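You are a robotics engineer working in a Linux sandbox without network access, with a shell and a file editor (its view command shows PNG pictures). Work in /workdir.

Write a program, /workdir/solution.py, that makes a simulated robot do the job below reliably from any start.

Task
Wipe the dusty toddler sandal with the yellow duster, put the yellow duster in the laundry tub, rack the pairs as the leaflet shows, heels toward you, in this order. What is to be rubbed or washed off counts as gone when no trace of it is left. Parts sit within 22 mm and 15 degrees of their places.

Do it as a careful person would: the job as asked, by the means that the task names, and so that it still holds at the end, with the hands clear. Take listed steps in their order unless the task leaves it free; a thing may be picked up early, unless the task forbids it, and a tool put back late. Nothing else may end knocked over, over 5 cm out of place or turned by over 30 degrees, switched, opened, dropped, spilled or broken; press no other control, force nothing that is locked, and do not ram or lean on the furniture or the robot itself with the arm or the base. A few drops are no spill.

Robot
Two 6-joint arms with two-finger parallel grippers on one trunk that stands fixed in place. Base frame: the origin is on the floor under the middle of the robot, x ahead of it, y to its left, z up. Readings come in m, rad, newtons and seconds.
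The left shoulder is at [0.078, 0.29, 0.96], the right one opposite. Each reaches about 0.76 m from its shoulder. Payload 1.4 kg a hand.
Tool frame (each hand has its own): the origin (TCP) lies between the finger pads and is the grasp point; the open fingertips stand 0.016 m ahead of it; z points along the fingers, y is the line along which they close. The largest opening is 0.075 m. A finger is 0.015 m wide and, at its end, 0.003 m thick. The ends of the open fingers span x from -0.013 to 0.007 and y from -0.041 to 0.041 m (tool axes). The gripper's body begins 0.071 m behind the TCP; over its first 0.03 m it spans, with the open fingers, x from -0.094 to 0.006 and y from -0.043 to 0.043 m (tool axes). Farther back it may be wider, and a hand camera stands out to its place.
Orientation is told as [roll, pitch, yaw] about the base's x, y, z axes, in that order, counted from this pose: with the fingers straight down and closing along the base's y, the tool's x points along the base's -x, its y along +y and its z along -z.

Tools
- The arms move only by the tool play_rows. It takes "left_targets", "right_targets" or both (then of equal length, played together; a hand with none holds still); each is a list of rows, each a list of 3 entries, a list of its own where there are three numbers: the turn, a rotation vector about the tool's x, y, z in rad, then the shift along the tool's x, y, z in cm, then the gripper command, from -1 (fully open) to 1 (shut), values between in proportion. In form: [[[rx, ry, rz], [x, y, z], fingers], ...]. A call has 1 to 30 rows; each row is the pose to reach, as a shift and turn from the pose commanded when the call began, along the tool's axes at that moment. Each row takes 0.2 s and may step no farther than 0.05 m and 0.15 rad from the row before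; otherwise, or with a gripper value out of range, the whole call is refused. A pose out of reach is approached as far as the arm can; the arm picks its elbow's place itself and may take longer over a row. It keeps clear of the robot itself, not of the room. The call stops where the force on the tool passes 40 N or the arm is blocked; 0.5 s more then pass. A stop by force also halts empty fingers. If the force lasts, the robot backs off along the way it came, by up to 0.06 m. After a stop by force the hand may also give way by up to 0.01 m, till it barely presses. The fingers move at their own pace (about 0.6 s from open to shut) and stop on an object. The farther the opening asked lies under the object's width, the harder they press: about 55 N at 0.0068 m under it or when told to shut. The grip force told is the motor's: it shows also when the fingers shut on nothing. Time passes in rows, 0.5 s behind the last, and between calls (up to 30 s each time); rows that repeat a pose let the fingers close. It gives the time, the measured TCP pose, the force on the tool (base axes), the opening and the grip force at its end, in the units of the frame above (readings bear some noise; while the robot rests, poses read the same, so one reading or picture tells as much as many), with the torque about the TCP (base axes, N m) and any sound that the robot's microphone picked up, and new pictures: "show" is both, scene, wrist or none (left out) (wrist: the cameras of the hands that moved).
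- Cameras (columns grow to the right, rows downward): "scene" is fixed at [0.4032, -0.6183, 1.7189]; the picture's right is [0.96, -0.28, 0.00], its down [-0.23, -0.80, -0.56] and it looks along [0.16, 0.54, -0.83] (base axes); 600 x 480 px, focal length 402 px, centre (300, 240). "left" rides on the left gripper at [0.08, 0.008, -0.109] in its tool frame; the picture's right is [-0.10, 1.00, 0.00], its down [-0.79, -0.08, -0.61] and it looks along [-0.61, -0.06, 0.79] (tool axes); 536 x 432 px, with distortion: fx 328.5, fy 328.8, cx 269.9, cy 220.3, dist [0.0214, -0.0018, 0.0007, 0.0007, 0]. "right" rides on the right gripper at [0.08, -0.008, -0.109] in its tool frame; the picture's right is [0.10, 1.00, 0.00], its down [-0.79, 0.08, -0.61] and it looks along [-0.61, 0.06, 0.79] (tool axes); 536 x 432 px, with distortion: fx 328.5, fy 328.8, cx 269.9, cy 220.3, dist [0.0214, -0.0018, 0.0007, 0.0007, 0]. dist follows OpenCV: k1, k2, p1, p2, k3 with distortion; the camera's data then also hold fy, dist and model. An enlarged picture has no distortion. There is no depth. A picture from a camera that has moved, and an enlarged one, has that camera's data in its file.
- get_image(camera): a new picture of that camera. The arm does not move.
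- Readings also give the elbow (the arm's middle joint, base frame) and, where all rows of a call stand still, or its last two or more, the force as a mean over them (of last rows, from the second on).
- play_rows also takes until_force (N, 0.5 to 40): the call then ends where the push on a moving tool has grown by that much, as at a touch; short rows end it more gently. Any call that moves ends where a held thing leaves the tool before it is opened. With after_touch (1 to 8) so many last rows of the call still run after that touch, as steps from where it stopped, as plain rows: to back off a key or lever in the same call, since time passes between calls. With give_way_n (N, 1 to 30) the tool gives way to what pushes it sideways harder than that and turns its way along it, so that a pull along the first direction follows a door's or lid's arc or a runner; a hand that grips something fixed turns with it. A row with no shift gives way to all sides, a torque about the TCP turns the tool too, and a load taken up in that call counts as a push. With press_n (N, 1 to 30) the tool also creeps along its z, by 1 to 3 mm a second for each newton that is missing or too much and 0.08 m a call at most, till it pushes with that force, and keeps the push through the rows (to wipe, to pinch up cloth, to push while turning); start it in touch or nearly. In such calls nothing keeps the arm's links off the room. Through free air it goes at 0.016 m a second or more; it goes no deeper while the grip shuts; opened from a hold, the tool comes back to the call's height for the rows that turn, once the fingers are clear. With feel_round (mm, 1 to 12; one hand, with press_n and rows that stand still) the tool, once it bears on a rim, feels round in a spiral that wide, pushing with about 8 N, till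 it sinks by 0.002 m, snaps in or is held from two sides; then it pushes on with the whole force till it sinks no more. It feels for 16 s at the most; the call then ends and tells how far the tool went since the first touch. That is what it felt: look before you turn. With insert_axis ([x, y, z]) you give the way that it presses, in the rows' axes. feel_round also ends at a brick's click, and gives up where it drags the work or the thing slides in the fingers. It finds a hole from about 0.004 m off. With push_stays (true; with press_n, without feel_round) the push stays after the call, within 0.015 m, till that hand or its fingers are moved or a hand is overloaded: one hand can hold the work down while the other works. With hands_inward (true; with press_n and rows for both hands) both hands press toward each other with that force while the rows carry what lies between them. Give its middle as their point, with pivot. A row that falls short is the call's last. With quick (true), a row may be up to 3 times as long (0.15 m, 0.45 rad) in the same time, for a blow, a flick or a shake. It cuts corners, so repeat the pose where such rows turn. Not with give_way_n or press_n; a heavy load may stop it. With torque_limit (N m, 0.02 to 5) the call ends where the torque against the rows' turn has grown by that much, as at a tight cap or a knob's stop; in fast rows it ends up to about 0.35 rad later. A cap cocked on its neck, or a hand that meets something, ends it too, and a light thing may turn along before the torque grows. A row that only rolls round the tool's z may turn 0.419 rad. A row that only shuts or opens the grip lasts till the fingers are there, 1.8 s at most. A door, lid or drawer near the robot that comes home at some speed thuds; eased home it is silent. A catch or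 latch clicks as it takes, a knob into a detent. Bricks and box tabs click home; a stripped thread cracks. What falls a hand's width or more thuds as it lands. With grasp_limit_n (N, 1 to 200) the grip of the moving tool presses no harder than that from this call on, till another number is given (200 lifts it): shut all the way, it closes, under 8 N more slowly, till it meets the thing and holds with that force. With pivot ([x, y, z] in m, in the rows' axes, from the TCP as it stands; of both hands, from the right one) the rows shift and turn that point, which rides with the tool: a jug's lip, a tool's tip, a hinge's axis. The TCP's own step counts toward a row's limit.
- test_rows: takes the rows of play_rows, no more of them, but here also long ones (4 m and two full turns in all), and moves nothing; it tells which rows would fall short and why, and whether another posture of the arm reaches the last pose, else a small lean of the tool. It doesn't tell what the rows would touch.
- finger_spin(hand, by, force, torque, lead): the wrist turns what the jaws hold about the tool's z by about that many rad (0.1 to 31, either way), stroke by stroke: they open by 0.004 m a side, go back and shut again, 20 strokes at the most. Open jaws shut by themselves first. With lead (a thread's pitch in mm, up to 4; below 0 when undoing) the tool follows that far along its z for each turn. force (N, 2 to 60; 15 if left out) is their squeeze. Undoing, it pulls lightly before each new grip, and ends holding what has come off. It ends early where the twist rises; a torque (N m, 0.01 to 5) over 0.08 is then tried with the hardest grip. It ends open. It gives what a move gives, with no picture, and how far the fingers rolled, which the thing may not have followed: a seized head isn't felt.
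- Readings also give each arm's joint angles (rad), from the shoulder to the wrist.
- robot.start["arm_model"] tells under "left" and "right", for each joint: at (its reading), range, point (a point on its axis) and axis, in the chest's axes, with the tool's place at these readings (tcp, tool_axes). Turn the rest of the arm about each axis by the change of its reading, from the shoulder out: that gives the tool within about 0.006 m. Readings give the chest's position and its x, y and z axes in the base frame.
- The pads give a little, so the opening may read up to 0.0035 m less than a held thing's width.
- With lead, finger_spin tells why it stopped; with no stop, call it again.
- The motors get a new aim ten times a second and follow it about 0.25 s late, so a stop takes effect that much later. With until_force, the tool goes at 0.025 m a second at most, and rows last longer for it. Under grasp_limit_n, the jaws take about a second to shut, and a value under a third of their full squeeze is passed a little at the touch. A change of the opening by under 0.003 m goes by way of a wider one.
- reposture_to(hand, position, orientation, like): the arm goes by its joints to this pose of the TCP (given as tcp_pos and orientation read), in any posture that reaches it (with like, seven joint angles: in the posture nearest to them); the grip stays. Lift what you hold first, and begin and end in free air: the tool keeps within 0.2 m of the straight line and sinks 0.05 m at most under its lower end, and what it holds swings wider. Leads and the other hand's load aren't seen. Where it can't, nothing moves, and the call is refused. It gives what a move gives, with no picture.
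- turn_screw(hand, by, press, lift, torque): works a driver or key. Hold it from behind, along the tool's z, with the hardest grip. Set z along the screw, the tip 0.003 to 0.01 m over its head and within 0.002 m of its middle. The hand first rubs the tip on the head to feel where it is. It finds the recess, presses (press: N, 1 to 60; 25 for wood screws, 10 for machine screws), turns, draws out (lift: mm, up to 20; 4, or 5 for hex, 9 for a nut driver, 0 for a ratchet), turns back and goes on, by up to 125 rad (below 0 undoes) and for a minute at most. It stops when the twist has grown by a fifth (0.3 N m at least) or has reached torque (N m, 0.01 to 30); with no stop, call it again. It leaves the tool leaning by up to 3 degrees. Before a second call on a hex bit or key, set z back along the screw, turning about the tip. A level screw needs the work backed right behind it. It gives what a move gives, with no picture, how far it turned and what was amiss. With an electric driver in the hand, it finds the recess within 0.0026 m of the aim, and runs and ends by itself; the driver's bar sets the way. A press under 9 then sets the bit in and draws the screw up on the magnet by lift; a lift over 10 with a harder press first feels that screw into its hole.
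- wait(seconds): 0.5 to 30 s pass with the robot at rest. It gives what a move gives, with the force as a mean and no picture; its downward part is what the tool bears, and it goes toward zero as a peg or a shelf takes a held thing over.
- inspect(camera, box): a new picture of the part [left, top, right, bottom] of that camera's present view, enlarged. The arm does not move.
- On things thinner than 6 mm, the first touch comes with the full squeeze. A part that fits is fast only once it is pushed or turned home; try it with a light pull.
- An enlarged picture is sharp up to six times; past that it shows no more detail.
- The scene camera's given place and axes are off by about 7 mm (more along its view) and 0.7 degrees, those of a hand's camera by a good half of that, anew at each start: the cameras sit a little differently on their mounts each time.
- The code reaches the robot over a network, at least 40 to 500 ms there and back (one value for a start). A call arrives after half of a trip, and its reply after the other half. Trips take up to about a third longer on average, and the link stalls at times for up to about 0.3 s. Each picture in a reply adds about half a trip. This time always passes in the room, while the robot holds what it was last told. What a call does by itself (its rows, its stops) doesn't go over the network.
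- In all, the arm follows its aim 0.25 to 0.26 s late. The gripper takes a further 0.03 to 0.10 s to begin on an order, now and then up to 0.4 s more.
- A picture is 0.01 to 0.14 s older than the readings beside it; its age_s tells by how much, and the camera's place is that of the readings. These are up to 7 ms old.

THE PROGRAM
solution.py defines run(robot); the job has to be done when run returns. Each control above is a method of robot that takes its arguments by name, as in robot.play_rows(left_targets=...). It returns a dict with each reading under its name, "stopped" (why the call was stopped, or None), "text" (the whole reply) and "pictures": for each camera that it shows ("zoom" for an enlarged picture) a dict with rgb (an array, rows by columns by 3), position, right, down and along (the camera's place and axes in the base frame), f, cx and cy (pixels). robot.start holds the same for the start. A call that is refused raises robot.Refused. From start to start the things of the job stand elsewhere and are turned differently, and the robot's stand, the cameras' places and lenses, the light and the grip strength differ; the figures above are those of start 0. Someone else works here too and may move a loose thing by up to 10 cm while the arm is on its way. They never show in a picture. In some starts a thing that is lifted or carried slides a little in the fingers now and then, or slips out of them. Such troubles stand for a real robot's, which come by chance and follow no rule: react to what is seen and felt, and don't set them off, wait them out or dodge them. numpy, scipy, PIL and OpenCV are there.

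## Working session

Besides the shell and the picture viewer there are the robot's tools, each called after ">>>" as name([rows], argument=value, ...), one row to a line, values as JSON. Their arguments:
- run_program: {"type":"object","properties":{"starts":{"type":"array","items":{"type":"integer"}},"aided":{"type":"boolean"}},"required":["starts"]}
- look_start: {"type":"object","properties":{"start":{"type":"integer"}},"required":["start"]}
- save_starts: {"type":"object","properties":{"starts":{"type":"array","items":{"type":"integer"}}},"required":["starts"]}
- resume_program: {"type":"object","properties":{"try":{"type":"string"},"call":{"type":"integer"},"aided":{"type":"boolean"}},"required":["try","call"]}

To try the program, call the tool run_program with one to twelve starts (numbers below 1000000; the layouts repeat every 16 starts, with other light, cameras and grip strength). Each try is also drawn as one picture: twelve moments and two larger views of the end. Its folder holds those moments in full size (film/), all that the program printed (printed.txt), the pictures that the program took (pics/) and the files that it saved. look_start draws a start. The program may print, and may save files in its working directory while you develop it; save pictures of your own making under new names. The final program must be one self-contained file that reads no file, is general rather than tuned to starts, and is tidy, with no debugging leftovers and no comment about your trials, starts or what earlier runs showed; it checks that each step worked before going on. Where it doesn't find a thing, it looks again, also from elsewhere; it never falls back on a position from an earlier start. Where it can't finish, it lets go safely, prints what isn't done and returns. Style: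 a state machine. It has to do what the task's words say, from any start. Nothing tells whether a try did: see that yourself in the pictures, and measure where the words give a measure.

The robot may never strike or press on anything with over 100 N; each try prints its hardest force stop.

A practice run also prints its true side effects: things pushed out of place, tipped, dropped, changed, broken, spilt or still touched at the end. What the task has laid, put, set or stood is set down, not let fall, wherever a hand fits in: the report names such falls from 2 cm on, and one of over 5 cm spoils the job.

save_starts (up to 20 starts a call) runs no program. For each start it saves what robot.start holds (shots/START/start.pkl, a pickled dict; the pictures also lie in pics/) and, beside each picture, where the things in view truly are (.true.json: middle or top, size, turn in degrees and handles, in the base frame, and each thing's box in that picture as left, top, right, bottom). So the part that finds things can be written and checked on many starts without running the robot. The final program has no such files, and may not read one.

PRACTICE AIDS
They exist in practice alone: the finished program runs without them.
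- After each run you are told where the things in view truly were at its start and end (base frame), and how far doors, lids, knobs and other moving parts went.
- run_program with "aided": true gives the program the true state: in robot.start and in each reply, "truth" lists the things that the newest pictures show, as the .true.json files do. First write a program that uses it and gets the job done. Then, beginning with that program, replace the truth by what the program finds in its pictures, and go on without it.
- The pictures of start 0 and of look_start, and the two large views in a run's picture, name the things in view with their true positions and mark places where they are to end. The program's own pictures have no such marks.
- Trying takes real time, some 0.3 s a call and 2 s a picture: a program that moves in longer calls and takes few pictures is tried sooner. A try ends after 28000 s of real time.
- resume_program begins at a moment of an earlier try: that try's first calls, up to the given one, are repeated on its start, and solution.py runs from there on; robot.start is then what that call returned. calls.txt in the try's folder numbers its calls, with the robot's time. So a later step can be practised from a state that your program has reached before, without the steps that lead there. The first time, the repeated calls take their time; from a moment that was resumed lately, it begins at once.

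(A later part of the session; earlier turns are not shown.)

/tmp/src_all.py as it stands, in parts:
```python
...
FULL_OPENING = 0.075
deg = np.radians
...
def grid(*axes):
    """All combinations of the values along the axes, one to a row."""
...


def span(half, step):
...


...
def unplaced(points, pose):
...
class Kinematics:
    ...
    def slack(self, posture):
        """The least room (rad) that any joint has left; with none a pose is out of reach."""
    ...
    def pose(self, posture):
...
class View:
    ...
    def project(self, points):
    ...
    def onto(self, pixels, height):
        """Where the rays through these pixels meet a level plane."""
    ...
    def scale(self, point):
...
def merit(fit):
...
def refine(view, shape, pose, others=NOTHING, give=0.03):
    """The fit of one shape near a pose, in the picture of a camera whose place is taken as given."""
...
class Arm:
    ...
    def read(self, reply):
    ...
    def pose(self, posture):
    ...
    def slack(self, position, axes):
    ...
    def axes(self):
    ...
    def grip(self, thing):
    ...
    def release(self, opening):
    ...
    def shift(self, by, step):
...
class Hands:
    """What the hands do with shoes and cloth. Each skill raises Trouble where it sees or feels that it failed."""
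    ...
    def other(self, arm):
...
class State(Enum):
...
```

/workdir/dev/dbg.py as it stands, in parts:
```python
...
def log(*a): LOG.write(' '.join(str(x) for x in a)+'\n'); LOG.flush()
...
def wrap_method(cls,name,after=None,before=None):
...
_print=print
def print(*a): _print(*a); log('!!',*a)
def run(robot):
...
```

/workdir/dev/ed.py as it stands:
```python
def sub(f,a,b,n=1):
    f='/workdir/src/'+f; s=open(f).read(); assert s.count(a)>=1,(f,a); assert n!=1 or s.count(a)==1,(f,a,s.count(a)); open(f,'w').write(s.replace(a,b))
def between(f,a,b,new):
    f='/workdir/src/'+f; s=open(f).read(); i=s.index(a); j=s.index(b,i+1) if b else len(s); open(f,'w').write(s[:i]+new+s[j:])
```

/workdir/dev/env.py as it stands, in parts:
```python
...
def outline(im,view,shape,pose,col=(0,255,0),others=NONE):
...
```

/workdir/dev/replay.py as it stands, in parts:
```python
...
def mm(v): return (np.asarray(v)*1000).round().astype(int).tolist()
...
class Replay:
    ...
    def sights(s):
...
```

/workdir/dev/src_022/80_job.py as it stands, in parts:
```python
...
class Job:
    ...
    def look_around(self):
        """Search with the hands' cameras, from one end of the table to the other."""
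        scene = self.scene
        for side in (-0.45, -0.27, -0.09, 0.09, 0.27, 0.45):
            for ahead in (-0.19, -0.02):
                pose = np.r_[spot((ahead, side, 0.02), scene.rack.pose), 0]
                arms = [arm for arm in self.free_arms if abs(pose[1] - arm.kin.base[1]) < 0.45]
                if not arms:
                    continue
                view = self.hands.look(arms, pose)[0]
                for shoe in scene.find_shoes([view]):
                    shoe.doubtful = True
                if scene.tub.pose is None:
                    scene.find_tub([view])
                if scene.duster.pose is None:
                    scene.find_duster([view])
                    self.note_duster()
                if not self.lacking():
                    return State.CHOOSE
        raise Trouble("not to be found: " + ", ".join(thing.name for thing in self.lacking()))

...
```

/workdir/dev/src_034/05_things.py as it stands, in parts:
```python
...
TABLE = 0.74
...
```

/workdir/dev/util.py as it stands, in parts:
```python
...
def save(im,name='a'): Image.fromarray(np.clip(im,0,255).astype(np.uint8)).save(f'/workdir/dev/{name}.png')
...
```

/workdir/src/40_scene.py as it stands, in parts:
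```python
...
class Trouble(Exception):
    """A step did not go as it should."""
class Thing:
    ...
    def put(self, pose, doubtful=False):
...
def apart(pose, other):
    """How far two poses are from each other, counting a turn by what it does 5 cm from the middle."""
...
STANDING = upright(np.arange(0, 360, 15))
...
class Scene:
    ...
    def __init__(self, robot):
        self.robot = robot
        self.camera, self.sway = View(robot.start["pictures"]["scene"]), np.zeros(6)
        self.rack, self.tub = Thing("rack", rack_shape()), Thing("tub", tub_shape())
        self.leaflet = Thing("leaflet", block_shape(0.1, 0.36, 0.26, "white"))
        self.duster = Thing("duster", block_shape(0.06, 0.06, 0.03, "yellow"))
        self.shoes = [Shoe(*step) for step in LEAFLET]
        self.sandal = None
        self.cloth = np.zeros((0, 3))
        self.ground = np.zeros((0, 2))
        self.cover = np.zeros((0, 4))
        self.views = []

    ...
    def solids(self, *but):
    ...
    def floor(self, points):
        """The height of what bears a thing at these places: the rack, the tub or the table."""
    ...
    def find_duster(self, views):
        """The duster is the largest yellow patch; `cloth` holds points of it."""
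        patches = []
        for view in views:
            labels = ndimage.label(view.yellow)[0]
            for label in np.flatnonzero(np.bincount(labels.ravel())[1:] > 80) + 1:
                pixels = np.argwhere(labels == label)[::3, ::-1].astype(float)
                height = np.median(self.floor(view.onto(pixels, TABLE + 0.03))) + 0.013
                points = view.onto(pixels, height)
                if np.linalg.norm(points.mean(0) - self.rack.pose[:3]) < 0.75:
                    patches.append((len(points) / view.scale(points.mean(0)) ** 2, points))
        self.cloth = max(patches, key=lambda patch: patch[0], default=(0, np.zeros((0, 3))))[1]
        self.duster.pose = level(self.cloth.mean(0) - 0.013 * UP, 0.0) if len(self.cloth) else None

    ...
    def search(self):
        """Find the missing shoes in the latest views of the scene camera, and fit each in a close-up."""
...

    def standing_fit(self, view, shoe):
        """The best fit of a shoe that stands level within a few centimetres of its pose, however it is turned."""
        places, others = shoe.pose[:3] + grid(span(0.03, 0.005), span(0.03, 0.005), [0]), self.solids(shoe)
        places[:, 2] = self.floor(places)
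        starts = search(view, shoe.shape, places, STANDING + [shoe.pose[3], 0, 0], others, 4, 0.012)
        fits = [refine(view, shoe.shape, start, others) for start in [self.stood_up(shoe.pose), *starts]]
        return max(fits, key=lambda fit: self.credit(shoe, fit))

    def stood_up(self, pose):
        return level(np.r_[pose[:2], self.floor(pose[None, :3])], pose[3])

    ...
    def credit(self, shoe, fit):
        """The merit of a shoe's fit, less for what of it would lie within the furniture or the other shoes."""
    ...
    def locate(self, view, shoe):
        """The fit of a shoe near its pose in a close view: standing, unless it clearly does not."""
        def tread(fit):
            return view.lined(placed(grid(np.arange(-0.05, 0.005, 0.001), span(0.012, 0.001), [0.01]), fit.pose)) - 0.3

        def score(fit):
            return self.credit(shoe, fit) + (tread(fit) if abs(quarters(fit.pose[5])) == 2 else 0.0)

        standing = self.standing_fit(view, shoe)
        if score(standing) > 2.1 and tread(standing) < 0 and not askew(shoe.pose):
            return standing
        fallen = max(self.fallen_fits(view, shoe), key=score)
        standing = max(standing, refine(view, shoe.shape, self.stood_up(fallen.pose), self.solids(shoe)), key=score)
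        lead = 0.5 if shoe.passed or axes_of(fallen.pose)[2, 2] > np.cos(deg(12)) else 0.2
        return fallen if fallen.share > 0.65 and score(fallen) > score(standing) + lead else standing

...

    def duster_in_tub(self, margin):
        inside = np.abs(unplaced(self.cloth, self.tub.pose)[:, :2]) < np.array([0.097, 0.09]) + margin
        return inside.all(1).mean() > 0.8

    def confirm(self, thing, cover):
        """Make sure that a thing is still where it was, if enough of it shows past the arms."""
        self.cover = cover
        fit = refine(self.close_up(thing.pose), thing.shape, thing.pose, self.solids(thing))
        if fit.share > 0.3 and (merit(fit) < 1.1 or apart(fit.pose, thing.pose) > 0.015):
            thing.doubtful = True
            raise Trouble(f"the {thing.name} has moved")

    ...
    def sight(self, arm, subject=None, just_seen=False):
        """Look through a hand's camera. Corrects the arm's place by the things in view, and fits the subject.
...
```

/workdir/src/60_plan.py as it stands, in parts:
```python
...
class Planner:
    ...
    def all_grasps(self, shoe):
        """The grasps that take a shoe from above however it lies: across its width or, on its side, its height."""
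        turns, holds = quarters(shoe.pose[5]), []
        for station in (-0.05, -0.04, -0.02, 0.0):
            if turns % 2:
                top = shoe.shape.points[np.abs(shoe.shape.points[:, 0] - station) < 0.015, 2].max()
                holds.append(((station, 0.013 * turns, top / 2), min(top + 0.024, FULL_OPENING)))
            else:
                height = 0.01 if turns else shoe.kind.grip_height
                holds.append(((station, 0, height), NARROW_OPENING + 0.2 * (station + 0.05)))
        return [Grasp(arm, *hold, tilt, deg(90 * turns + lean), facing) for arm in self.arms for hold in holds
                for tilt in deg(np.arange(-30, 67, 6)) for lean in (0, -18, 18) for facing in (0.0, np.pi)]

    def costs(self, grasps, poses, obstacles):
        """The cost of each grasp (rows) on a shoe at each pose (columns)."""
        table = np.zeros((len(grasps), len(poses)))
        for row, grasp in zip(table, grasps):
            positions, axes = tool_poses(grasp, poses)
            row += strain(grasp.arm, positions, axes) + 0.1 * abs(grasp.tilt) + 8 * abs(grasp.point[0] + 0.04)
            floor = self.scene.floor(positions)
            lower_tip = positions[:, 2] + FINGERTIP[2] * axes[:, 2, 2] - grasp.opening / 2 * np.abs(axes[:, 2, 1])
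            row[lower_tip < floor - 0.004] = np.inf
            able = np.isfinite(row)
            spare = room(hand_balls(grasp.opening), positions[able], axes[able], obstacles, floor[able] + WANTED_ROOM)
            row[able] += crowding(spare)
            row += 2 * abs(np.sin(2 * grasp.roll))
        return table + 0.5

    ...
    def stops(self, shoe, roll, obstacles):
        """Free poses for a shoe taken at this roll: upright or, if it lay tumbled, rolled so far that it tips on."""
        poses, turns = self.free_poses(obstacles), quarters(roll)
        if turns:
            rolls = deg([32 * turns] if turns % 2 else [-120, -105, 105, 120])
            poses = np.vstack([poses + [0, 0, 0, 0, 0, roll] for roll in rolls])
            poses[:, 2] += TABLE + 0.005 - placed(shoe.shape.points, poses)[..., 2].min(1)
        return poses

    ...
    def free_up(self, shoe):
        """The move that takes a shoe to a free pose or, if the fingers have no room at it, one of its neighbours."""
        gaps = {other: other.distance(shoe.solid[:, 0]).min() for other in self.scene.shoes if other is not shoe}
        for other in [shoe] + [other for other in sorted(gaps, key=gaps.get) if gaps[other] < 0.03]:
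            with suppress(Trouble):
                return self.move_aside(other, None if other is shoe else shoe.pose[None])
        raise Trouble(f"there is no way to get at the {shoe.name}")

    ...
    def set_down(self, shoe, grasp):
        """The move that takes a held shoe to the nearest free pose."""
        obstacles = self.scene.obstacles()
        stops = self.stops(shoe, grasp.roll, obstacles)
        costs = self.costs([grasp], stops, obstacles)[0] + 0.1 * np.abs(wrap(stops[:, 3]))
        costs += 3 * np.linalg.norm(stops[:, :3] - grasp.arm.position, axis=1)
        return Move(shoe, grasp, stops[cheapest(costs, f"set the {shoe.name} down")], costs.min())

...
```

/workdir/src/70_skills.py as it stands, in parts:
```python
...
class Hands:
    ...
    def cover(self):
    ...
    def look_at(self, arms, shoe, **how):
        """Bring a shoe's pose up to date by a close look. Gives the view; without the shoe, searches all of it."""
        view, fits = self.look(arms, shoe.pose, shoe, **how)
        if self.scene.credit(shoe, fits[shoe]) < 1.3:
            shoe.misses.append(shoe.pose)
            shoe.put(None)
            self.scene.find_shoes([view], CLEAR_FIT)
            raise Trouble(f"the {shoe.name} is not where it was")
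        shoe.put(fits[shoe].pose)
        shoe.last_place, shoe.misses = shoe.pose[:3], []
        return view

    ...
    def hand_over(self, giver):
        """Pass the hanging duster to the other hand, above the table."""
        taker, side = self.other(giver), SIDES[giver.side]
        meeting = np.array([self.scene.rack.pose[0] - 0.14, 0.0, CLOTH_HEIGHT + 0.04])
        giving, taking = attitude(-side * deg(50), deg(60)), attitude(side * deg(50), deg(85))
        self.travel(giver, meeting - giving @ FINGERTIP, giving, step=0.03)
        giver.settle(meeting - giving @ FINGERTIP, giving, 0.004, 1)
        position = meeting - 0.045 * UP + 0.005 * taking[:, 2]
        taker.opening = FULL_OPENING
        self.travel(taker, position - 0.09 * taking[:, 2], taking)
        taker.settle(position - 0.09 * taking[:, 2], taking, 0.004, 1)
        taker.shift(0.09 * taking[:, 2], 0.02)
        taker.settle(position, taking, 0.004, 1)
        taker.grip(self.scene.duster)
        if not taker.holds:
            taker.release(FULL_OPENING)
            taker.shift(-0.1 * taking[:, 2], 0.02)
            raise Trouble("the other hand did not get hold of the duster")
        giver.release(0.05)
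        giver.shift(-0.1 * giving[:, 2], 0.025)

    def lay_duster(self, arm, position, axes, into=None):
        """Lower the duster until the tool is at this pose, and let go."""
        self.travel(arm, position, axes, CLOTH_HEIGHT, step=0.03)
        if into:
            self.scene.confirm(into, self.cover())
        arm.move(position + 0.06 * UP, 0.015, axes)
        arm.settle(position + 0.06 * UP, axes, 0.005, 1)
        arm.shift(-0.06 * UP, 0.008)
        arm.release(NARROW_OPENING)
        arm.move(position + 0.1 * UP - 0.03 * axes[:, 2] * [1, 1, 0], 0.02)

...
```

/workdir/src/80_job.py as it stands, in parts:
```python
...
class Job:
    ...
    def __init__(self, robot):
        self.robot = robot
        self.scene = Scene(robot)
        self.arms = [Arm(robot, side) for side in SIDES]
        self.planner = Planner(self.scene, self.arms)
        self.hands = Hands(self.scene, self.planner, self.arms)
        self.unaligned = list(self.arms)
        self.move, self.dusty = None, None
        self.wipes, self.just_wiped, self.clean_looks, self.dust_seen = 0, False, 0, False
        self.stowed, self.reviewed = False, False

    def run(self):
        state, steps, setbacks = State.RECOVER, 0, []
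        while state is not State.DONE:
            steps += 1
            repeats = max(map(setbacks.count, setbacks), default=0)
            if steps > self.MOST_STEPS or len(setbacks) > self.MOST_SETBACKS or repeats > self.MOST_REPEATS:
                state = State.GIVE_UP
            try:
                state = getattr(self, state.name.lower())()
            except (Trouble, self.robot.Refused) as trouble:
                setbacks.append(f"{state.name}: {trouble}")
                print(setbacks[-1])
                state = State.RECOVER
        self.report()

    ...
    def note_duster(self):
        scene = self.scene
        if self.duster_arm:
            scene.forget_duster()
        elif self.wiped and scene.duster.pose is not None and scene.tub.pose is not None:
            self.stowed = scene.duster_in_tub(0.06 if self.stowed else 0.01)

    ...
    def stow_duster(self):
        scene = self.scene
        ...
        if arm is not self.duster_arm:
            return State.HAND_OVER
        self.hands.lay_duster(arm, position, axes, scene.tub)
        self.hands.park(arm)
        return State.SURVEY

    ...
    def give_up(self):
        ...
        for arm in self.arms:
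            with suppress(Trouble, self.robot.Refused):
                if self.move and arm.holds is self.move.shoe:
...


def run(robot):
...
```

```bash
cd /workdir; cp -r src dev/src_039; python3 - <<'E'
exec(open('dev/ed.py').read())
sub('60_plan.py',"for lean in (0, -18, 18) for facing","for lean in (0, -18, 18, -28, 28) for facing")
sub('60_plan.py','''        """Free poses for a shoe taken at this roll: upright or, if it lay tumbled, rolled so far that it tips on."""''',
'''        """Free poses for a shoe taken at this roll; for a tumbled one also those from which it tips on by itself."""''')
sub('60_plan.py',"rolls = deg([32 * turns] if turns % 2 else [-120, -105, 105, 120])","rolls = deg([90 * turns] + ([32 * turns] if turns % 2 else [-120, -105, 105, 120]))")
sub('60_plan.py',"costs += 3 * np.linalg.norm(stops[:, :3] - grasp.arm.position, axis=1)","costs += 3 * np.linalg.norm(stops[:, :3] - grasp.arm.position, axis=1) + np.abs(stops[:, 5])")
E
grep -n "def quarters" -A5 src/*.py; grep -n "def askew" -A5 src/*.py; OMP_NUM_THREADS=1 timeout 550 python3 dev/t_reach.py | tail -22; sed -n 125,135p src/20_shapes.py; cat src/05_things.py | head -30
```

```text
src/10_geometry.py:49:def quarters(roll):
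src/10_geometry.py-50-    """The quarter turns that a shoe has rolled by: 0 on its sole, 1 or -1 on a side, 2 or -2 upside down."""
src/10_geometry.py-51-    return round(wrap(roll) / (np.pi / 2))
src/10_geometry.py-52-
src/10_geometry.py-53-
src/10_geometry.py-54-def axes_of(pose):
src/10_geometry.py:45:def askew(pose):
src/10_geometry.py-46-    return bool(pose[4:].any())
src/10_geometry.py-47-
src/10_geometry.py-48-
src/10_geometry.py-49-def quarters(roll):
src/10_geometry.py-50-    """The quarter turns that a shoe has rolled by: 0 on its sole, 1 or -1 on a side, 2 or -2 upside down."""
roll 0 share of headings with a grasp; rows x, columns y
      -0.65 -0.55 -0.45 -0.35 -0.25 -0.15 -0.05  0.05  0.15  0.25  0.35  0.45  0.55  0.65
0.42   1.00  1.00  1.00  1.00  1.00  1.00  1.00  1.00  1.00  1.00  1.00  1.00  1.00  1.00
0.46   1.00  1.00  1.00  1.00  1.00  1.00  1.00  1.00  1.00  1.00  1.00  1.00  1.00  1.00
0.50   1.00  1.00  1.00  1.00  1.00  1.00  1.00  1.00  1.00  1.00  1.00  1.00  1.00  1.00
0.54   1.00  1.00  1.00  1.00  1.00  1.00  1.00  1.00  1.00  1.00  1.00  1.00  1.00  1.00
0.58   1.00  1.00  1.00  1.00  1.00  1.00  1.00  1.00  1.00  1.00  1.00  1.00  1.00  1.00
0.62   0.75  1.00  1.00  1.00  1.00  1.00  1.00  1.00  1.00  1.00  1.00  1.00  1.00  0.79
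0.66   0.29  0.83  1.00  1.00  1.00  0.38  0.38  0.33  0.29  0.29  0.58  1.00  0.83  0.62
0.70   0.21  0.58  0.75  0.92  0.92  0.00  0.00  0.00  0.00  0.00  0.33  0.79  0.62  0.25
0.74   0.00  0.25  0.33  0.58  0.67  0.00  0.00  0.00  0.00  0.00  0.12  0.50  0.25  0.00
roll 90 share of headings with a grasp; rows x, columns y
      -0.65 -0.55 -0.45 -0.35 -0.25 -0.15 -0.05  0.05  0.15  0.25  0.35  0.45  0.55  0.65
0.42   1.00  1.00  1.00  1.00  1.00  1.00  1.00  1.00  1.00  1.00  1.00  1.00  1.00  1.00
0.46   1.00  1.00  1.00  1.00  1.00  1.00  1.00  1.00  1.00  1.00  1.00  1.00  1.00  1.00
0.50   1.00  1.00  1.00  1.00  1.00  1.00  1.00  1.00  1.00  1.00  1.00  1.00  1.00  1.00
0.54   1.00  1.00  1.00  1.00  1.00  1.00  1.00  1.00  1.00  1.00  1.00  1.00  1.00  1.00
0.58   0.92  1.00  1.00  1.00  1.00  1.00  1.00  1.00  1.00  1.00  1.00  1.00  1.00  1.00
0.62   0.83  1.00  1.00  1.00  1.00  1.00  0.92  0.92  0.88  0.79  0.79  1.00  1.00  0.88
0.66   0.62  0.88  1.00  1.00  1.00  0.46  0.38  0.38  0.33  0.29  0.62  1.00  0.92  0.67
0.70   0.25  0.62  0.83  0.92  0.92  0.00  0.00  0.00  0.00  0.00  0.38  0.88  0.67  0.29
0.74   0.04  0.33  0.62  0.67  0.71  0.00  0.00  0.00  0.00  0.00  0.21  0.62  0.38  0.12


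def tub_shape():
    angle = np.linspace(0, 2 * np.pi, 41)
    outline = np.stack([np.cos(angle), np.sin(angle), 0 * angle], -1)
    outline /= (outline ** 14).sum(1, keepdims=True) ** (1 / 14)
    levels = ((0.95, 0.0), (1.0, 0.044), (0.93, 0.004), (0.5, 0.004), (0.0, 0.004))
    return Shape([(np.array([outline * [0.097, 0.09, 0] * size + z * UP for size, z in levels]), ["aqua"] * 4)])


def block_shape(half_length, half_width, height, colour):
# ---------------------------------------------------------------- the things of the job

TABLE = 0.74
RACK_TOP = 0.04
SLAT_PITCH = 0.285 / 8

# A kind of shoe: curves round it from the sole up (see ring), the colours below, between and within them,
# its straps (see arch), its most telling colour, and how high above the sole the fingers take it.
Kind = namedtuple("Kind", "rings bands straps colour grip_height")
KINDS = {
    "clog": Kind(
        [(-67, 70, 22, 22, 26, 24, 0, 0, 0, 0, 4),
         (-71, 71, 24, 25, 28, 26, 11, 12, 12, 13, 15),
         (-70, 66, 23, 24, 27, 26, 21, 20, 22, 27, 31),
         (-71, 46, 21, 23, 25, 24, 25, 25, 27, 37, 43),
         (-68, 24, 21, 23, 22, 20, 25, 26, 25, 33, 49)],
        ["pink", "pink", "pink", "pink", "pink", "lining"], [], "pink", 0.025),
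    "sandal": Kind(
        [(-69, 69, 22, 21, 26, 25, 0, 0, 0, 0, 3),
         (-73, 72, 22, 22, 28, 24, 5, 6, 6, 6, 8),
         (-72, 72, 23, 23, 27, 26, 14, 15, 12, 10, 15),
         (-72, 70, 22, 22, 25, 23, 17, 17, 14, 12, 15)],
        ["tan", "tan", "tan", "footbed", "footbed"],
        [((6, 25, 12, 47), (25, 29, 12, 44)), ((33, 28, 13, 37), (50, 26, 13, 33))], "pink", 0.016),
    "trainer": Kind(
        [(-71, 67, 23, 20, 24, 20, 1, 0, 0, 1, 8),
         (-74, 73, 24, 22, 25, 23, 9, 8, 7, 9, 12),
         (-71, 72, 22, 19, 24, 23, 25, 22, 16, 11, 15),
         (-71, 65, 21, 19, 22, 20, 38, 36, 32, 26, 27),
         (-68, 27, 20, 18, 18, 12, 57, 50, 48, 46, 45),
```

```bash
cd /workdir; python3 - <<'E'
exec(open('dev/ed.py').read())
sub('60_plan.py',"row += 2 * abs(np.sin(2 * grasp.roll))","row += 3.4 * np.sin(2 * grasp.roll) ** 2")
sub('60_plan.py','''        raise Trouble(f"there is no way to get at the {shoe.name}")''','''        shoe.doubtful = True
        raise Trouble(f"there is no way to get at the {shoe.name}")''')
sub('05_things.py',"SLAT_PITCH = 0.285 / 8\n","SLAT_PITCH = 0.285 / 8\nTUB_HALF, TUB_RIM = np.array([0.097, 0.09]), 0.044\n")
sub('20_shapes.py',"(1.0, 0.044)","(1.0, TUB_RIM)")
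sub('20_shapes.py',"outline * [0.097, 0.09, 0] * size","outline * [*TUB_HALF, 0] * size")
between('40_scene.py','    def standing_fit(','    def stood_up','''    def standing_fit(self, view, shoe, near=None):
        """The best fit of a shoe that stands level within a few centimetres of a pose, by default its own."""
        near = shoe.pose if near is None else near
        places, others = near[:3] + grid(span(0.03, 0.005), span(0.03, 0.005), [0]), self.solids(shoe)
        places[:, 2] = self.floor(places)
        starts = search(view, shoe.shape, places, STANDING + [near[3], 0, 0], others, 4, 0.012)
        fits = [refine(view, shoe.shape, start, others) for start in [self.stood_up(near), *starts]]
        return max(fits, key=lambda fit: self.credit(shoe, fit))

''')
sub('40_scene.py',"standing = max(standing, refine(view, shoe.shape, self.stood_up(fallen.pose), self.solids(shoe)), key=score)","standing = max(standing, self.standing_fit(view, shoe, fallen.pose), key=score)")
sub('40_scene.py',"        self.cloth = np.zeros((0, 3))\n","        self.cloth, self.cloth_view = np.zeros((0, 3)), None\n")
sub('40_scene.py',"patches.append((len(points) / view.scale(points.mean(0)) ** 2, points))","patches.append((len(points) / view.scale(points.mean(0)) ** 2, points, view))")
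sub('40_scene.py',"""        patches = []
        for view in views:
            labels""","""        patches = [(0, np.zeros((0, 3)), None)]
        for view in views:
            labels""")
sub('40_scene.py',"self.cloth = max(patches, key=lambda patch: patch[0], default=(0, np.zeros((0, 3))))[1]","self.cloth, self.cloth_view = max(patches, key=lambda patch: patch[0])[1:]")
between('40_scene.py','    def duster_in_tub(','    def confirm(self','''    def duster_in_tub(self, margin):
        """Whether the duster shows through the tub's opening, widened by a margin, and nowhere else."""
        crossings = self.cloth_view.onto(self.cloth_view.project(self.cloth)[0], TABLE + TUB_RIM)
        return (np.abs(unplaced(crossings, self.tub.pose)[:, :2]) < TUB_HALF + margin).all(1).mean() > 0.97

''')
sub('70_skills.py',"        shoe.put(fits[shoe].pose)\n","        shoe.put(fits[shoe].pose, doubtful=apart(fits[shoe].pose, shoe.pose) > 0.03)\n")
sub('70_skills.py','''        taker.grip(self.scene.duster)
        if not taker.holds:''','''        taker.grip(self.scene.duster)
        if taker.width > 0.01:
            taker.release(FULL_OPENING)
            taker.shift(-0.03 * taking[:, 2], 0.015)
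            taker.grip(self.scene.duster)
        if not taker.holds:''')
sub('70_skills.py','''"""Pass the hanging duster to the other hand, above the table."""''','''"""Pass the hanging duster to the other hand. If it jams at the roots of those fingers, take it less deep."""''')
sub('80_job.py',"self.stowed, self.reviewed = False, False","self.stowings, self.stowed, self.reviewed = 0, False, False")
sub('80_job.py',"scene.duster_in_tub(0.06 if self.stowed else 0.01)","scene.duster_in_tub(0.06 if self.stowed else 0.01 * max(self.stowings - 1, 0))")
sub('80_job.py',"        self.hands.lay_duster(arm, position, axes, scene.tub)\n","        self.hands.lay_duster(arm, position, axes)\n        self.stowings += 1\n")
sub('70_skills.py','''    def lay_duster(self, arm, position, axes, into=None):
        """Lower the duster until the tool is at this pose, and let go."""''','''    def lay_duster(self, arm, position, axes):
        """Lower the duster into the tub until the tool is at this pose, and let go."""''')
sub('70_skills.py','''        if into:
            self.scene.confirm(into, self.cover())''','''        self.scene.confirm(self.scene.tub, self.cover())''')
E
grep -n "lay_duster" src/*.py dev/x_*.py; dev/build.sh && python3 dev/lint.py; cat > dev/t_82.py <<'E'
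exec(open('/workdir/dev/replay.py').read())
R=Replay('/workdir/runs/039_start82')
for n,st,arm,shoe in R.sights():
    if n==47:
        v,f=R.scene.sight(arm,shoe); print(mm(f[shoe].pose[:3]),np.degrees(f[shoe].pose[3:]),merit(f[shoe]))
        im=outline(gam(v.rgb,.7).copy(),v,shoe.shape,f[shoe].pose); save(cv2.resize(im,None,fx=1.5,fy=1.5))
E
OMP_NUM_THREADS=1 python3 dev/t_82.py; cat dev/t_fallen6.py | head -30
```

```text
src/70_skills.py:219:    def lay_duster(self, arm, position, axes):
src/80_job.py:279:        self.hands.lay_duster(arm, position, axes)
2033 solution.py
unused ['_', 'align', 'approach', 'check_dust', 'choose', 'examine', 'fetch_duster', 'give_up', 'look_around', 'recover', 'stow_duster', 'tell_feet', 'unhook']
undefined []
long lines []
blank runs []
[552, 555, 740] [118.3892   0.       0.    ] 2.4800926991013093
exec(open('/workdir/dev/t_fallen3.py').read().split('for e0')[0])
f=S['merit']; ims=[]
for d in D:

    print(d['run'],d['n'],d['name'],d['T']['tilt'],d['T']['centre'],d['T']['yaw'])
    rows=d['rows']
    for k,j in enumerate(sorted(range(len(rows)),key=lambda j:-f(rows[j]))[:6]):
        r=rows[j]; print('   ',j,(r['pose'][:3]*1000).round(),np.degrees(r['pose'][3:]).round(),np.round([r[k] for k in ('colour','edges','share','sunk','gap')],2),'%.2f'%f(r),'len %.2f'%(r['length']/r['scale']))
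        im=d['crop'].copy()
        for s in d['segs'][j]: poly(im,s,(0,255,0) if j else (255,255,0))
        ims.append(im)
while len(ims)%6: ims.append(ims[0]*0)
save(np.vstack([np.hstack(ims[i:i+6]) for i in range(0,len(ims),6)]))
```

```bash
cd /workdir; cat dev/x_dusteronly.py dev/x_drop.py dev/build.sh; df -h /workdir | tail -1
```

```text
def setup(job):
    def stop(): return State.DONE
    job.approach=stop

# deliberate drops during carries (practice only)
RNG=np.random.default_rng(int(time.time()*1000)%100000); ARMED=[False]; DROPS={}
_travel=Hands.travel
def travel(self,arm,position,axes,lowest=0.0,load=NO_BALLS,step=0.04):
    if len(load) and not DROPS.get(arm.load.name) and RNG.random()<0.6:
        _follow=arm.follow
        def follow(postures,step=0.04):
            if len(postures)!=41: return _follow(postures,step)
            k=RNG.integers(4,38); _play=arm.play
            def play(orders,**o):
                (start,sa),(positions,axes)=arm.kin.pose(arm.ordered),arm.kin.pose(orders)
                turns,shifts=turn_vector(sa.T@axes),100*(positions-start)@sa
                op=float(np.clip(1-2*(arm.width+.014)/FULL_OPENING,-1,1))
                rows=[[b.tolist(),s.tolist(),1.0 if i<len(turns)-2 else op] for i,(b,s) in enumerate(zip(turns,shifts))]
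                r=arm.robot.play_rows(**{arm.side+'_targets':rows}); arm.read(r); arm.ordered=orders[-1] if not r['stopped'] else arm.now
            arm.play=play
            try: _follow(postures[:k+3],step)
            finally: del arm.play
            DROPS[arm.load.name]=True; log('   DROP',arm.robot.n,arm.load.name,mm(arm.position))
            arm.opening=min(arm.width+.005,.075); arm.shift(.03*UP,.015); name=arm.load.name; arm.load.held=False; arm.load.last_place=arm.position; arm.load=None
            raise Trouble('test drop '+name)
        arm.follow=follow
        try: return _travel(self,arm,position,axes,lowest,load,step)
        finally: del arm.follow
    return _travel(self,arm,position,axes,lowest,load,step)
Hands.travel=travel
Job.MOST_SETBACKS=22; Job.MOST_STEPS=230
_la=Job.look_around
def look_around(job):
    try: return _la(job)
    except Trouble as t: print(t); return State.DONE
Job.look_around=look_around
def print(*a):
    log('!!',*a)
    if 'test drop' not in str(a): _print(*a)
def tilts(sc,r,b,cover):
    T=[(t['name'],t['tilt'],mm(t['centre'])) for t in sc.robot.truth or [] if t.get('tilt',0)>3 and 'toddler' in t['name']]
    if T: log('   TILT',T)
wrap_method(Scene,'survey',tilts)
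#!/bin/bash
# build.sh            -> clean program;  build.sh dbg [extra.py] -> with logging
cd /workdir; cat src/*.py > solution.py
if [ "$1" = dbg ]; then cat dev/dbg.py >> solution.py; shift; for f in "$@"; do cat $f >> solution.py; done; fi
python3 -m py_compile solution.py && wc -l solution.py
/dev/vda        252G  3.6G   78G   5% /
```

```bash
cd /workdir; cat > dev/x_rim.py <<'E'

# practice only: first hand-over too deep, first stowing on the rim
_lay=Hands.lay_duster; LAID=[]
def lay(self,arm,position,axes):
    if not LAID:
        LAID.append(1); k=int(time.time())%3
        for off in ([(-.075,0,.02),(-.03,.08,.02),(-.03,-.08,.02)][k],(-.075,0,.02)):
            if arm.slack(position+off,axes)>.03: break
        position=position+off; log('   RIM',off)
    return _lay(self,arm,position,axes)
Hands.lay_duster=lay
_ho=Hands.hand_over; DEEP=[]
def ho(self,giver):
    taker=self.other(giver)
    if not DEEP:
        DEEP.append(1)
        def grip(t):
            del taker.grip; taker.shift(.04*taker.axes[:,2],.015); taker.grip(t)
        taker.grip=grip
    return _ho(self,giver)
Hands.hand_over=ho
wrap_method(Scene,'duster_in_tub',lambda sc,r,b,m:log('   in_tub',m,r))
def setup(job):
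    job.approach=lambda:State.DONE
    job.clean_looks=4
    for s in job.scene.shoes: s.told=True
    _tf=job.tell_feet
    def tf():
        for s in job.scene.shoes: s.told=True
        return State.CHOOSE
    job.tell_feet=tf
E
dev/build.sh dbg dev/x_rim.py
```

```text
2157 solution.py
```

>>> run_program(starts=[84,92,93,94,95,96,97,98], aided=true)

```text
start 84: the program ran to its end; ended at 101 s after 57 calls; force stops 0; side effects: tr duster is still touched; picture: runs/040_start84/film.png
truly, at the start (base frame, m): yellow duster middle [0.732, 0.449, 0.751]; dusty toddler sandal middle [0.521, 0.136, 0.763], turned -90.0 degrees; tub top [0.776, -0.411, 0.744], turned -93.0 degrees; toddler clog middle [0.538, 0.223, 0.765], turned -83.0 degrees; toddler clog middle [0.473, 0.469, 0.765], turned 18.0 degrees; toddler sandal middle [0.542, -0.143, 0.763], turned -85.0 degrees; toddler trainer middle [0.559, -0.306, 0.775], turned -89.0 degrees; toddler trainer middle [0.522, 0.322, 0.775], turned -74.0 degrees; toddler slip-on middle [0.569, -0.457, 0.767], turned -117.0 degrees; toddler slip-on middle [0.533, 0.006, 0.767], turned -63.0 degrees
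truly, at the end (base frame, m): yellow duster middle [0.723, 0.438, 0.769]; dusty toddler sandal middle [0.521, 0.136, 0.763], turned -90.0 degrees; tub top [0.776, -0.411, 0.744], turned -93.0 degrees; toddler clog middle [0.538, 0.223, 0.765], turned -83.0 degrees; toddler clog middle [0.473, 0.469, 0.765], turned 18.0 degrees; toddler sandal middle [0.542, -0.143, 0.763], turned -85.0 degrees; toddler trainer middle [0.559, -0.306, 0.775], turned -89.0 degrees; toddler trainer middle [0.502, 0.363, 0.775], turned -69.0 degrees; toddler slip-on middle [0.569, -0.457, 0.767], turned -117.0 degrees; toddler slip-on middle [0.533, 0.006, 0.767], turned -63.0 degrees; toddler shoe rack middle [0.721, 0.05, 0.771], turned -90.0 degrees; leaflet middle [0.962, 0.117, 0.873], turned -92.0 degrees
Traceback (most recent call last):
  File "solution.py", line 2122, in run
    job=Job(R); JOB.append(job); setup(job); job.run()
                                             ~~~~~~~^^
  File "solution.py", line 1777, in run
    state = getattr(self, state.name.lower())()
  File "solution.py", line 2070, in g
    r=f(self,*a,**k)
  File "solution.py", line 1951, in fetch_duster
    self.hands.stand_by(arm, self.scene.sandal.pose[:3])
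                             ^^^^^^^^^^^^^^^^^^^^^^
AttributeError: 'NoneType' object has no attribute 'pose'

start 92: the program ran to its end; ended at 106 s after 54 calls; force stops 0; side effects: tr duster is still touched; picture: runs/040_start92/film.png
truly, at the start (base frame, m): yellow duster middle [0.732, 0.449, 0.751]; dusty toddler sandal middle [0.528, 0.122, 0.763], turned -102.0 degrees; tub top [0.783, -0.384, 0.744], turned -95.0 degrees; toddler clog middle [0.527, 0.219, 0.765], turned -90.0 degrees; toddler clog middle [0.58, 0.52, 0.765], turned -35.0 degrees; toddler sandal middle [0.52, -0.12, 0.763], turned 76.0 degrees; toddler trainer middle [0.538, -0.22, 0.775], turned -84.0 degrees; toddler trainer middle [0.53, 0.297, 0.775], turned -85.0 degrees; toddler slip-on middle [0.522, -0.379, 0.767], turned 86.0 degrees; toddler slip-on middle [0.528, 0.004, 0.767], turned -83.0 degrees
truly, at the end (base frame, m): yellow duster middle [0.725, 0.444, 0.783]; dusty toddler sandal middle [0.528, 0.122, 0.763], turned -102.0 degrees; tub top [0.783, -0.384, 0.744], turned -95.0 degrees; toddler clog middle [0.527, 0.219, 0.765], turned -90.0 degrees; toddler clog middle [0.58, 0.52, 0.765], turned -35.0 degrees; toddler sandal middle [0.52, -0.12, 0.763], turned 76.0 degrees; toddler trainer middle [0.538, -0.22, 0.775], turned -84.0 degrees; toddler trainer middle [0.53, 0.297, 0.775], turned -85.0 degrees; toddler slip-on middle [0.522, -0.379, 0.767], turned 86.0 degrees; toddler slip-on middle [0.528, 0.004, 0.767], turned -83.0 degrees; toddler shoe rack middle [0.721, 0.05, 0.771], turned -90.0 degrees; leaflet middle [0.987, 0.138, 0.873], turned -94.0 degrees
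Traceback (most recent call last):
  File "solution.py", line 2122, in run
    job=Job(R); JOB.append(job); setup(job); job.run()
                                             ~~~~~~~^^
  File "solution.py", line 1777, in run
    state = getattr(self, state.name.lower())()
  File "solution.py", line 2070, in g
    r=f(self,*a,**k)
  File "solution.py", line 1951, in fetch_duster
    self.hands.stand_by(arm, self.scene.sandal.pose[:3])
                             ^^^^^^^^^^^^^^^^^^^^^^
AttributeError: 'NoneType' object has no attribute 'pose'

start 93: the program ran to its end; ended at 131 s after 53 calls; force stops 0; side effects: tr duster is still touched; picture: runs/040_start93/film.png
truly, at the start (base frame, m): yellow duster middle [0.682, 0.399, 0.751]; dusty toddler sandal middle [0.488, 0.085, 0.763], turned -91.0 degrees; tub top [0.761, -0.43, 0.744], turned -75.0 degrees; toddler clog middle [0.491, 0.17, 0.765], turned -91.0 degrees; toddler clog middle [0.56, 0.486, 0.765], turned -9.0 degrees; toddler sandal middle [0.487, -0.14, 0.763], turned -84.0 degrees; toddler trainer middle [0.48, -0.297, 0.775], turned -61.0 degrees; toddler trainer middle [0.486, 0.255, 0.775], turned -90.0 degrees; toddler slip-on middle [0.553, -0.48, 0.767], turned 143.0 degrees; toddler slip-on middle [0.473, -0.038, 0.767], turned 67.0 degrees; toddler shoe rack middle [0.671, 0.0, 0.771], turned -90.0 degrees
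truly, at the end (base frame, m): yellow duster middle [0.676, 0.397, 0.798]; dusty toddler sandal middle [0.488, 0.085, 0.763], turned -91.0 degrees; tub top [0.761, -0.43, 0.744], turned -75.0 degrees; toddler clog middle [0.491, 0.17, 0.765], turned -91.0 degrees; toddler clog middle [0.56, 0.486, 0.765], turned -9.0 degrees; toddler sandal middle [0.487, -0.14, 0.763], turned -84.0 degrees; toddler trainer middle [0.48, -0.297, 0.775], turned -61.0 degrees; toddler trainer middle [0.486, 0.255, 0.775], turned -90.0 degrees; toddler slip-on middle [0.553, -0.48, 0.767], turned 143.0 degrees; toddler slip-on middle [0.473, -0.038, 0.767], turned 67.0 degrees; toddler shoe rack middle [0.671, 0.0, 0.771], turned -90.0 degrees
Traceback (most recent call last):
  File "solution.py", line 2122, in run
    job=Job(R); JOB.append(job); setup(job); job.run()
                                             ~~~~~~~^^
  File "solution.py", line 1777, in run
    state = getattr(self, state.name.lower())()
  File "solution.py", line 2070, in g
    r=f(self,*a,**k)
  File "solution.py", line 1951, in fetch_duster
    self.hands.stand_by(arm, self.scene.sandal.pose[:3])
                             ^^^^^^^^^^^^^^^^^^^^^^
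AttributeError: 'NoneType' object has no attribute 'pose'

start 94: the program ran to its end; ended at 112 s after 61 calls; force stops 0; side effects: tr duster is still touched; picture: runs/040_start94/film.png
truly, at the start (base frame, m): yellow duster middle [0.682, 0.399, 0.751]; dusty toddler sandal middle [0.472, 0.073, 0.763], turned -84.0 degrees; tub top [0.673, -0.444, 0.744], turned -95.0 degrees; toddler clog middle [0.469, 0.179, 0.765], turned -75.0 degrees; toddler clog middle [0.541, 0.473, 0.765], turned -63.0 degrees; toddler sandal middle [0.487, -0.162, 0.763], turned -88.0 degrees; toddler trainer middle [0.455, -0.293, 0.775], turned -100.0 degrees; toddler trainer middle [0.492, 0.295, 0.775], turned -109.0 degrees; toddler slip-on middle [0.482, -0.424, 0.767], turned -138.0 degrees; toddler slip-on middle [0.481, -0.071, 0.767], turned 90.0 degrees
truly, at the end (base frame, m): yellow duster middle [0.676, 0.4, 0.78]; dusty toddler sandal middle [0.472, 0.073, 0.763], turned -84.0 degrees; tub top [0.673, -0.444, 0.744], turned -95.0 degrees; toddler clog middle [0.469, 0.179, 0.765], turned -75.0 degrees; toddler clog middle [0.541, 0.473, 0.765], turned -63.0 degrees; toddler sandal middle [0.487, -0.162, 0.763], turned -88.0 degrees; toddler trainer middle [0.485, -0.34, 0.775], turned -102.0 degrees; toddler trainer middle [0.492, 0.295, 0.775], turned -109.0 degrees; toddler slip-on middle [0.482, -0.424, 0.767], turned -138.0 degrees; toddler slip-on middle [0.481, -0.071, 0.767], turned 90.0 degrees; toddler shoe rack middle [0.671, 0.0, 0.771], turned -90.0 degrees; leaflet middle [0.939, 0.036, 0.873], turned -109.0 degrees
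Traceback (most recent call last):
  File "solution.py", line 2122, in run
    job=Job(R); JOB.append(job); setup(job); job.run()
                                             ~~~~~~~^^
  File "solution.py", line 1777, in run
    state = getattr(self, state.name.lower())()
  File "solution.py", line 2070, in g
    r=f(self,*a,**k)
  File "solution.py", line 1951, in fetch_duster
    self.hands.stand_by(arm, self.scene.sandal.pose[:3])
                             ^^^^^^^^^^^^^^^^^^^^^^
AttributeError: 'NoneType' object has no attribute 'pose'

start 95: the program ran to its end; ended at 120 s after 53 calls; force stops 0; side effects: tr duster is still touched; picture: runs/040_start95/film.png
truly, at the start (base frame, m): yellow duster middle [0.732, 0.449, 0.751]; dusty toddler sandal middle [0.527, 0.118, 0.763], turned -85.0 degrees; tub top [0.764, -0.381, 0.744], turned -93.0 degrees; toddler clog middle [0.514, 0.226, 0.765], turned -89.0 degrees; toddler clog middle [0.516, 0.527, 0.765], turned 6.0 degrees; toddler sandal middle [0.533, -0.149, 0.763], turned -90.0 degrees; toddler trainer middle [0.525, -0.235, 0.775], turned -92.0 degrees; toddler trainer middle [0.531, 0.311, 0.775], turned -89.0 degrees; toddler slip-on middle [0.533, -0.326, 0.767], turned 98.0 degrees; toddler slip-on middle [0.53, 0.018, 0.767], turned -97.0 degrees
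truly, at the end (base frame, m): yellow duster middle [0.724, 0.446, 0.773]; tub top [0.764, -0.381, 0.744], turned -93.0 degrees; toddler clog middle [0.514, 0.226, 0.765], turned -89.0 degrees; toddler clog middle [0.516, 0.527, 0.765], turned 6.0 degrees; toddler sandal middle [0.533, -0.149, 0.763], turned -90.0 degrees; toddler trainer middle [0.525, -0.235, 0.775], turned -92.0 degrees; toddler trainer middle [0.531, 0.311, 0.775], turned -89.0 degrees; toddler slip-on middle [0.533, -0.326, 0.767], turned 98.0 degrees; toddler slip-on middle [0.53, 0.018, 0.767], turned -97.0 degrees; toddler shoe rack middle [0.721, 0.05, 0.771], turned -90.0 degrees
Traceback (most recent call last):
  File "solution.py", line 2122, in run
    job=Job(R); JOB.append(job); setup(job); job.run()
                                             ~~~~~~~^^
  File "solution.py", line 1777, in run
    state = getattr(self, state.name.lower())()
  File "solution.py", line 2070, in g
    r=f(self,*a,**k)
  File "solution.py", line 1951, in fetch_duster
    self.hands.stand_by(arm, self.scene.sandal.pose[:3])
                             ^^^^^^^^^^^^^^^^^^^^^^
AttributeError: 'NoneType' object has no attribute 'pose'

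start 96: the program ran to its end; ended at 101 s after 53 calls; force stops 0; side effects: tr duster is still touched; picture: runs/040_start96/film.png
truly, at the start (base frame, m): yellow duster middle [0.732, 0.449, 0.751]; dusty toddler sandal middle [0.521, 0.126, 0.763], turned -97.0 degrees; tub top [0.771, -0.413, 0.744], turned -70.0 degrees; toddler clog middle [0.52, 0.223, 0.765], turned -83.0 degrees; toddler clog middle [0.504, 0.455, 0.765], turned -33.0 degrees; toddler sandal middle [0.528, -0.106, 0.763], turned 67.0 degrees; toddler trainer middle [0.533, -0.252, 0.775], turned -93.0 degrees; toddler trainer middle [0.537, 0.326, 0.775], turned -94.0 degrees; toddler slip-on middle [0.544, -0.433, 0.767], turned 56.0 degrees; toddler slip-on middle [0.539, 0.028, 0.767], turned -101.0 degrees
truly, at the end (base frame, m): yellow duster middle [0.722, 0.444, 0.77]; dusty toddler sandal middle [0.521, 0.126, 0.763], turned -97.0 degrees; tub top [0.771, -0.413, 0.744], turned -70.0 degrees; toddler clog middle [0.52, 0.223, 0.765], turned -83.0 degrees; toddler clog middle [0.504, 0.455, 0.765], turned -33.0 degrees; toddler sandal middle [0.528, -0.106, 0.763], turned 67.0 degrees; toddler trainer middle [0.533, -0.252, 0.775], turned -93.0 degrees; toddler trainer middle [0.537, 0.326, 0.775], turned -94.0 degrees; toddler slip-on middle [0.544, -0.433, 0.767], turned 56.0 degrees; toddler slip-on middle [0.539, 0.028, 0.767], turned -101.0 degrees; toddler shoe rack middle [0.721, 0.05, 0.771], turned -90.0 degrees
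Traceback (most recent call last):
  File "solution.py", line 2122, in run
    job=Job(R); JOB.append(job); setup(job); job.run()
                                             ~~~~~~~^^
  File "solution.py", line 1777, in run
    state = getattr(self, state.name.lower())()
  File "solution.py", line 2070, in g
    r=f(self,*a,**k)
  File "solution.py", line 1951, in fetch_duster
    self.hands.stand_by(arm, self.scene.sandal.pose[:3])
                             ^^^^^^^^^^^^^^^^^^^^^^
AttributeError: 'NoneType' object has no attribute 'pose'

start 97: the program ran to its end; ended at 114 s after 57 calls; force stops 0; side effects: tr duster is still touched; picture: runs/040_start97/film.png
truly, at the start (base frame, m): yellow duster middle [0.732, 0.449, 0.751]; dusty toddler sandal middle [0.529, 0.118, 0.763], turned -88.0 degrees; tub top [0.75, -0.403, 0.744], turned -61.0 degrees; toddler clog middle [0.549, 0.209, 0.765], turned -90.0 degrees; toddler clog middle [0.545, 0.459, 0.765], turned 58.0 degrees; toddler sandal middle [0.531, -0.112, 0.763], turned -94.0 degrees; toddler trainer middle [0.527, -0.207, 0.775], turned -99.0 degrees; toddler trainer middle [0.542, 0.339, 0.775], turned -99.0 degrees; toddler slip-on middle [0.467, -0.333, 0.767], turned 44.0 degrees; toddler slip-on middle [0.515, -0.019, 0.767], turned -92.0 degrees
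truly, at the end (base frame, m): yellow duster middle [0.72, 0.442, 0.78]; dusty toddler sandal middle [0.529, 0.118, 0.763], turned -88.0 degrees; tub top [0.75, -0.403, 0.744], turned -61.0 degrees; toddler clog middle [0.549, 0.209, 0.765], turned -90.0 degrees; toddler clog middle [0.545, 0.459, 0.765], turned 58.0 degrees; toddler sandal middle [0.531, -0.112, 0.763], turned -94.0 degrees; toddler trainer middle [0.527, -0.207, 0.775], turned -99.0 degrees; toddler trainer middle [0.542, 0.339, 0.775], turned -99.0 degrees; toddler slip-on middle [0.467, -0.333, 0.767], turned 44.0 degrees; toddler slip-on middle [0.557, 0.048, 0.767], turned -87.0 degrees; toddler shoe rack middle [0.721, 0.05, 0.771], turned -90.0 degrees
Traceback (most recent call last):
  File "solution.py", line 2122, in run
    job=Job(R); JOB.append(job); setup(job); job.run()
                                             ~~~~~~~^^
  File "solution.py", line 1777, in run
    state = getattr(self, state.name.lower())()
  File "solution.py", line 2070, in g
    r=f(self,*a,**k)
  File "solution.py", line 1951, in fetch_duster
    self.hands.stand_by(arm, self.scene.sandal.pose[:3])
                             ^^^^^^^^^^^^^^^^^^^^^^
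AttributeError: 'NoneType' object has no attribute 'pose'

start 98: the program ran to its end; ended at 122 s after 57 calls; force stops 0; side effects: tr duster is still touched; picture: runs/040_start98/film.png
truly, at the start (base frame, m): yellow duster middle [0.732, 0.449, 0.751]; dusty toddler sandal middle [0.525, 0.122, 0.763], turned -79.0 degrees; tub top [0.784, -0.41, 0.744], turned -99.0 degrees; toddler clog middle [0.524, 0.219, 0.765], turned -89.0 degrees; toddler clog middle [0.528, 0.456, 0.765], turned 26.0 degrees; toddler sandal middle [0.543, -0.097, 0.763], turned -86.0 degrees; toddler trainer middle [0.533, -0.205, 0.775], turned -77.0 degrees; toddler trainer middle [0.534, 0.301, 0.775], turned -100.0 degrees; toddler slip-on middle [0.511, -0.378, 0.767], turned -68.0 degrees; toddler slip-on middle [0.522, -0.001, 0.767], turned 78.0 degrees
truly, at the end (base frame, m): yellow duster middle [0.711, 0.444, 0.771]; dusty toddler sandal middle [0.525, 0.122, 0.763], turned -79.0 degrees; tub top [0.784, -0.41, 0.744], turned -99.0 degrees; toddler clog middle [0.524, 0.219, 0.765], turned -89.0 degrees; toddler clog middle [0.528, 0.456, 0.765], turned 26.0 degrees; toddler sandal middle [0.543, -0.097, 0.763], turned -86.0 degrees; toddler trainer middle [0.533, -0.205, 0.775], turned -77.0 degrees; toddler trainer middle [0.53, 0.349, 0.775], turned -95.0 degrees; toddler slip-on middle [0.511, -0.378, 0.767], turned -68.0 degrees; toddler slip-on middle [0.522, -0.001, 0.767], turned 78.0 degrees; toddler shoe rack middle [0.721, 0.05, 0.771], turned -90.0 degrees
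Traceback (most recent call last):
  File "solution.py", line 2122, in run
    job=Job(R); JOB.append(job); setup(job); job.run()
                                             ~~~~~~~^^
  File "solution.py", line 1777, in run
    state = getattr(self, state.name.lower())()
  File "solution.py", line 2070, in g
    r=f(self,*a,**k)
  File "solution.py", line 1951, in fetch_duster
    self.hands.stand_by(arm, self.scene.sandal.pose[:3])
                             ^^^^^^^^^^^^^^^^^^^^^^
AttributeError: 'NoneType' object has no attribute 'pose'
```

```bash
cd /workdir; rm -rf runs/040_*/pics; python3 - <<'E'
exec(open('dev/ed.py').read())
sub('80_job.py',"            except (Trouble, self.robot.Refused) as trouble:","            except Exception as trouble:")
sub('80_job.py','''    def run(self):
        state, steps''','''    def run(self):
        """Whatever goes wrong in a state is a setback to recover from; after too many the job is given up."""
        state, steps''')
s=open('dev/x_rim.py').read(); i=s.index('def setup')
open('dev/x_rim.py','w').write(s[:i]+'''def setup(job):
    job.approach=lambda:State.DONE
    job.clean_looks=4; job.scene.sandal=job.scene.shoes[2]
    def tf():
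        for s in job.scene.shoes: s.told=True; s.doubtful=False
        return State.CHOOSE
    job.tell_feet=tf
''')
s=open('dev/dbg.py').read()
s=s.replace("def print(*a): _print(*a); log('!!',*a)","def print(*a):\n    _print(*a); log('!!',*a); e=__import__('sys').exc_info()[1]\n    if e is not None and not isinstance(e,Trouble): _print('BUG',traceback.format_exc()[-400:]); log(traceback.format_exc())")
open('dev/dbg.py','w').write(s)
E
sed -n '/    def run(self)/,/self.report()/p' src/80_job.py
```

```text
    def run(self):
        """Whatever goes wrong in a state is a setback to recover from; after too many the job is given up."""
        state, steps, setbacks = State.RECOVER, 0, []
        while state is not State.DONE:
            steps += 1
            repeats = max(map(setbacks.count, setbacks), default=0)
            if steps > self.MOST_STEPS or len(setbacks) > self.MOST_SETBACKS or repeats > self.MOST_REPEATS:
                state = State.GIVE_UP
            try:
                state = getattr(self, state.name.lower())()
            except Exception as trouble:
                setbacks.append(f"{state.name}: {trouble}")
                print(setbacks[-1])
                state = State.RECOVER
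        self.report()
```

```bash
cd /workdir; python3 - <<'E'
exec(open('dev/ed.py').read())
sub('80_job.py',"with suppress(Trouble, self.robot.Refused):","with suppress(Exception):",2)
E
dev/build.sh dbg dev/x_rim.py
```

```text
2158 solution.py
```

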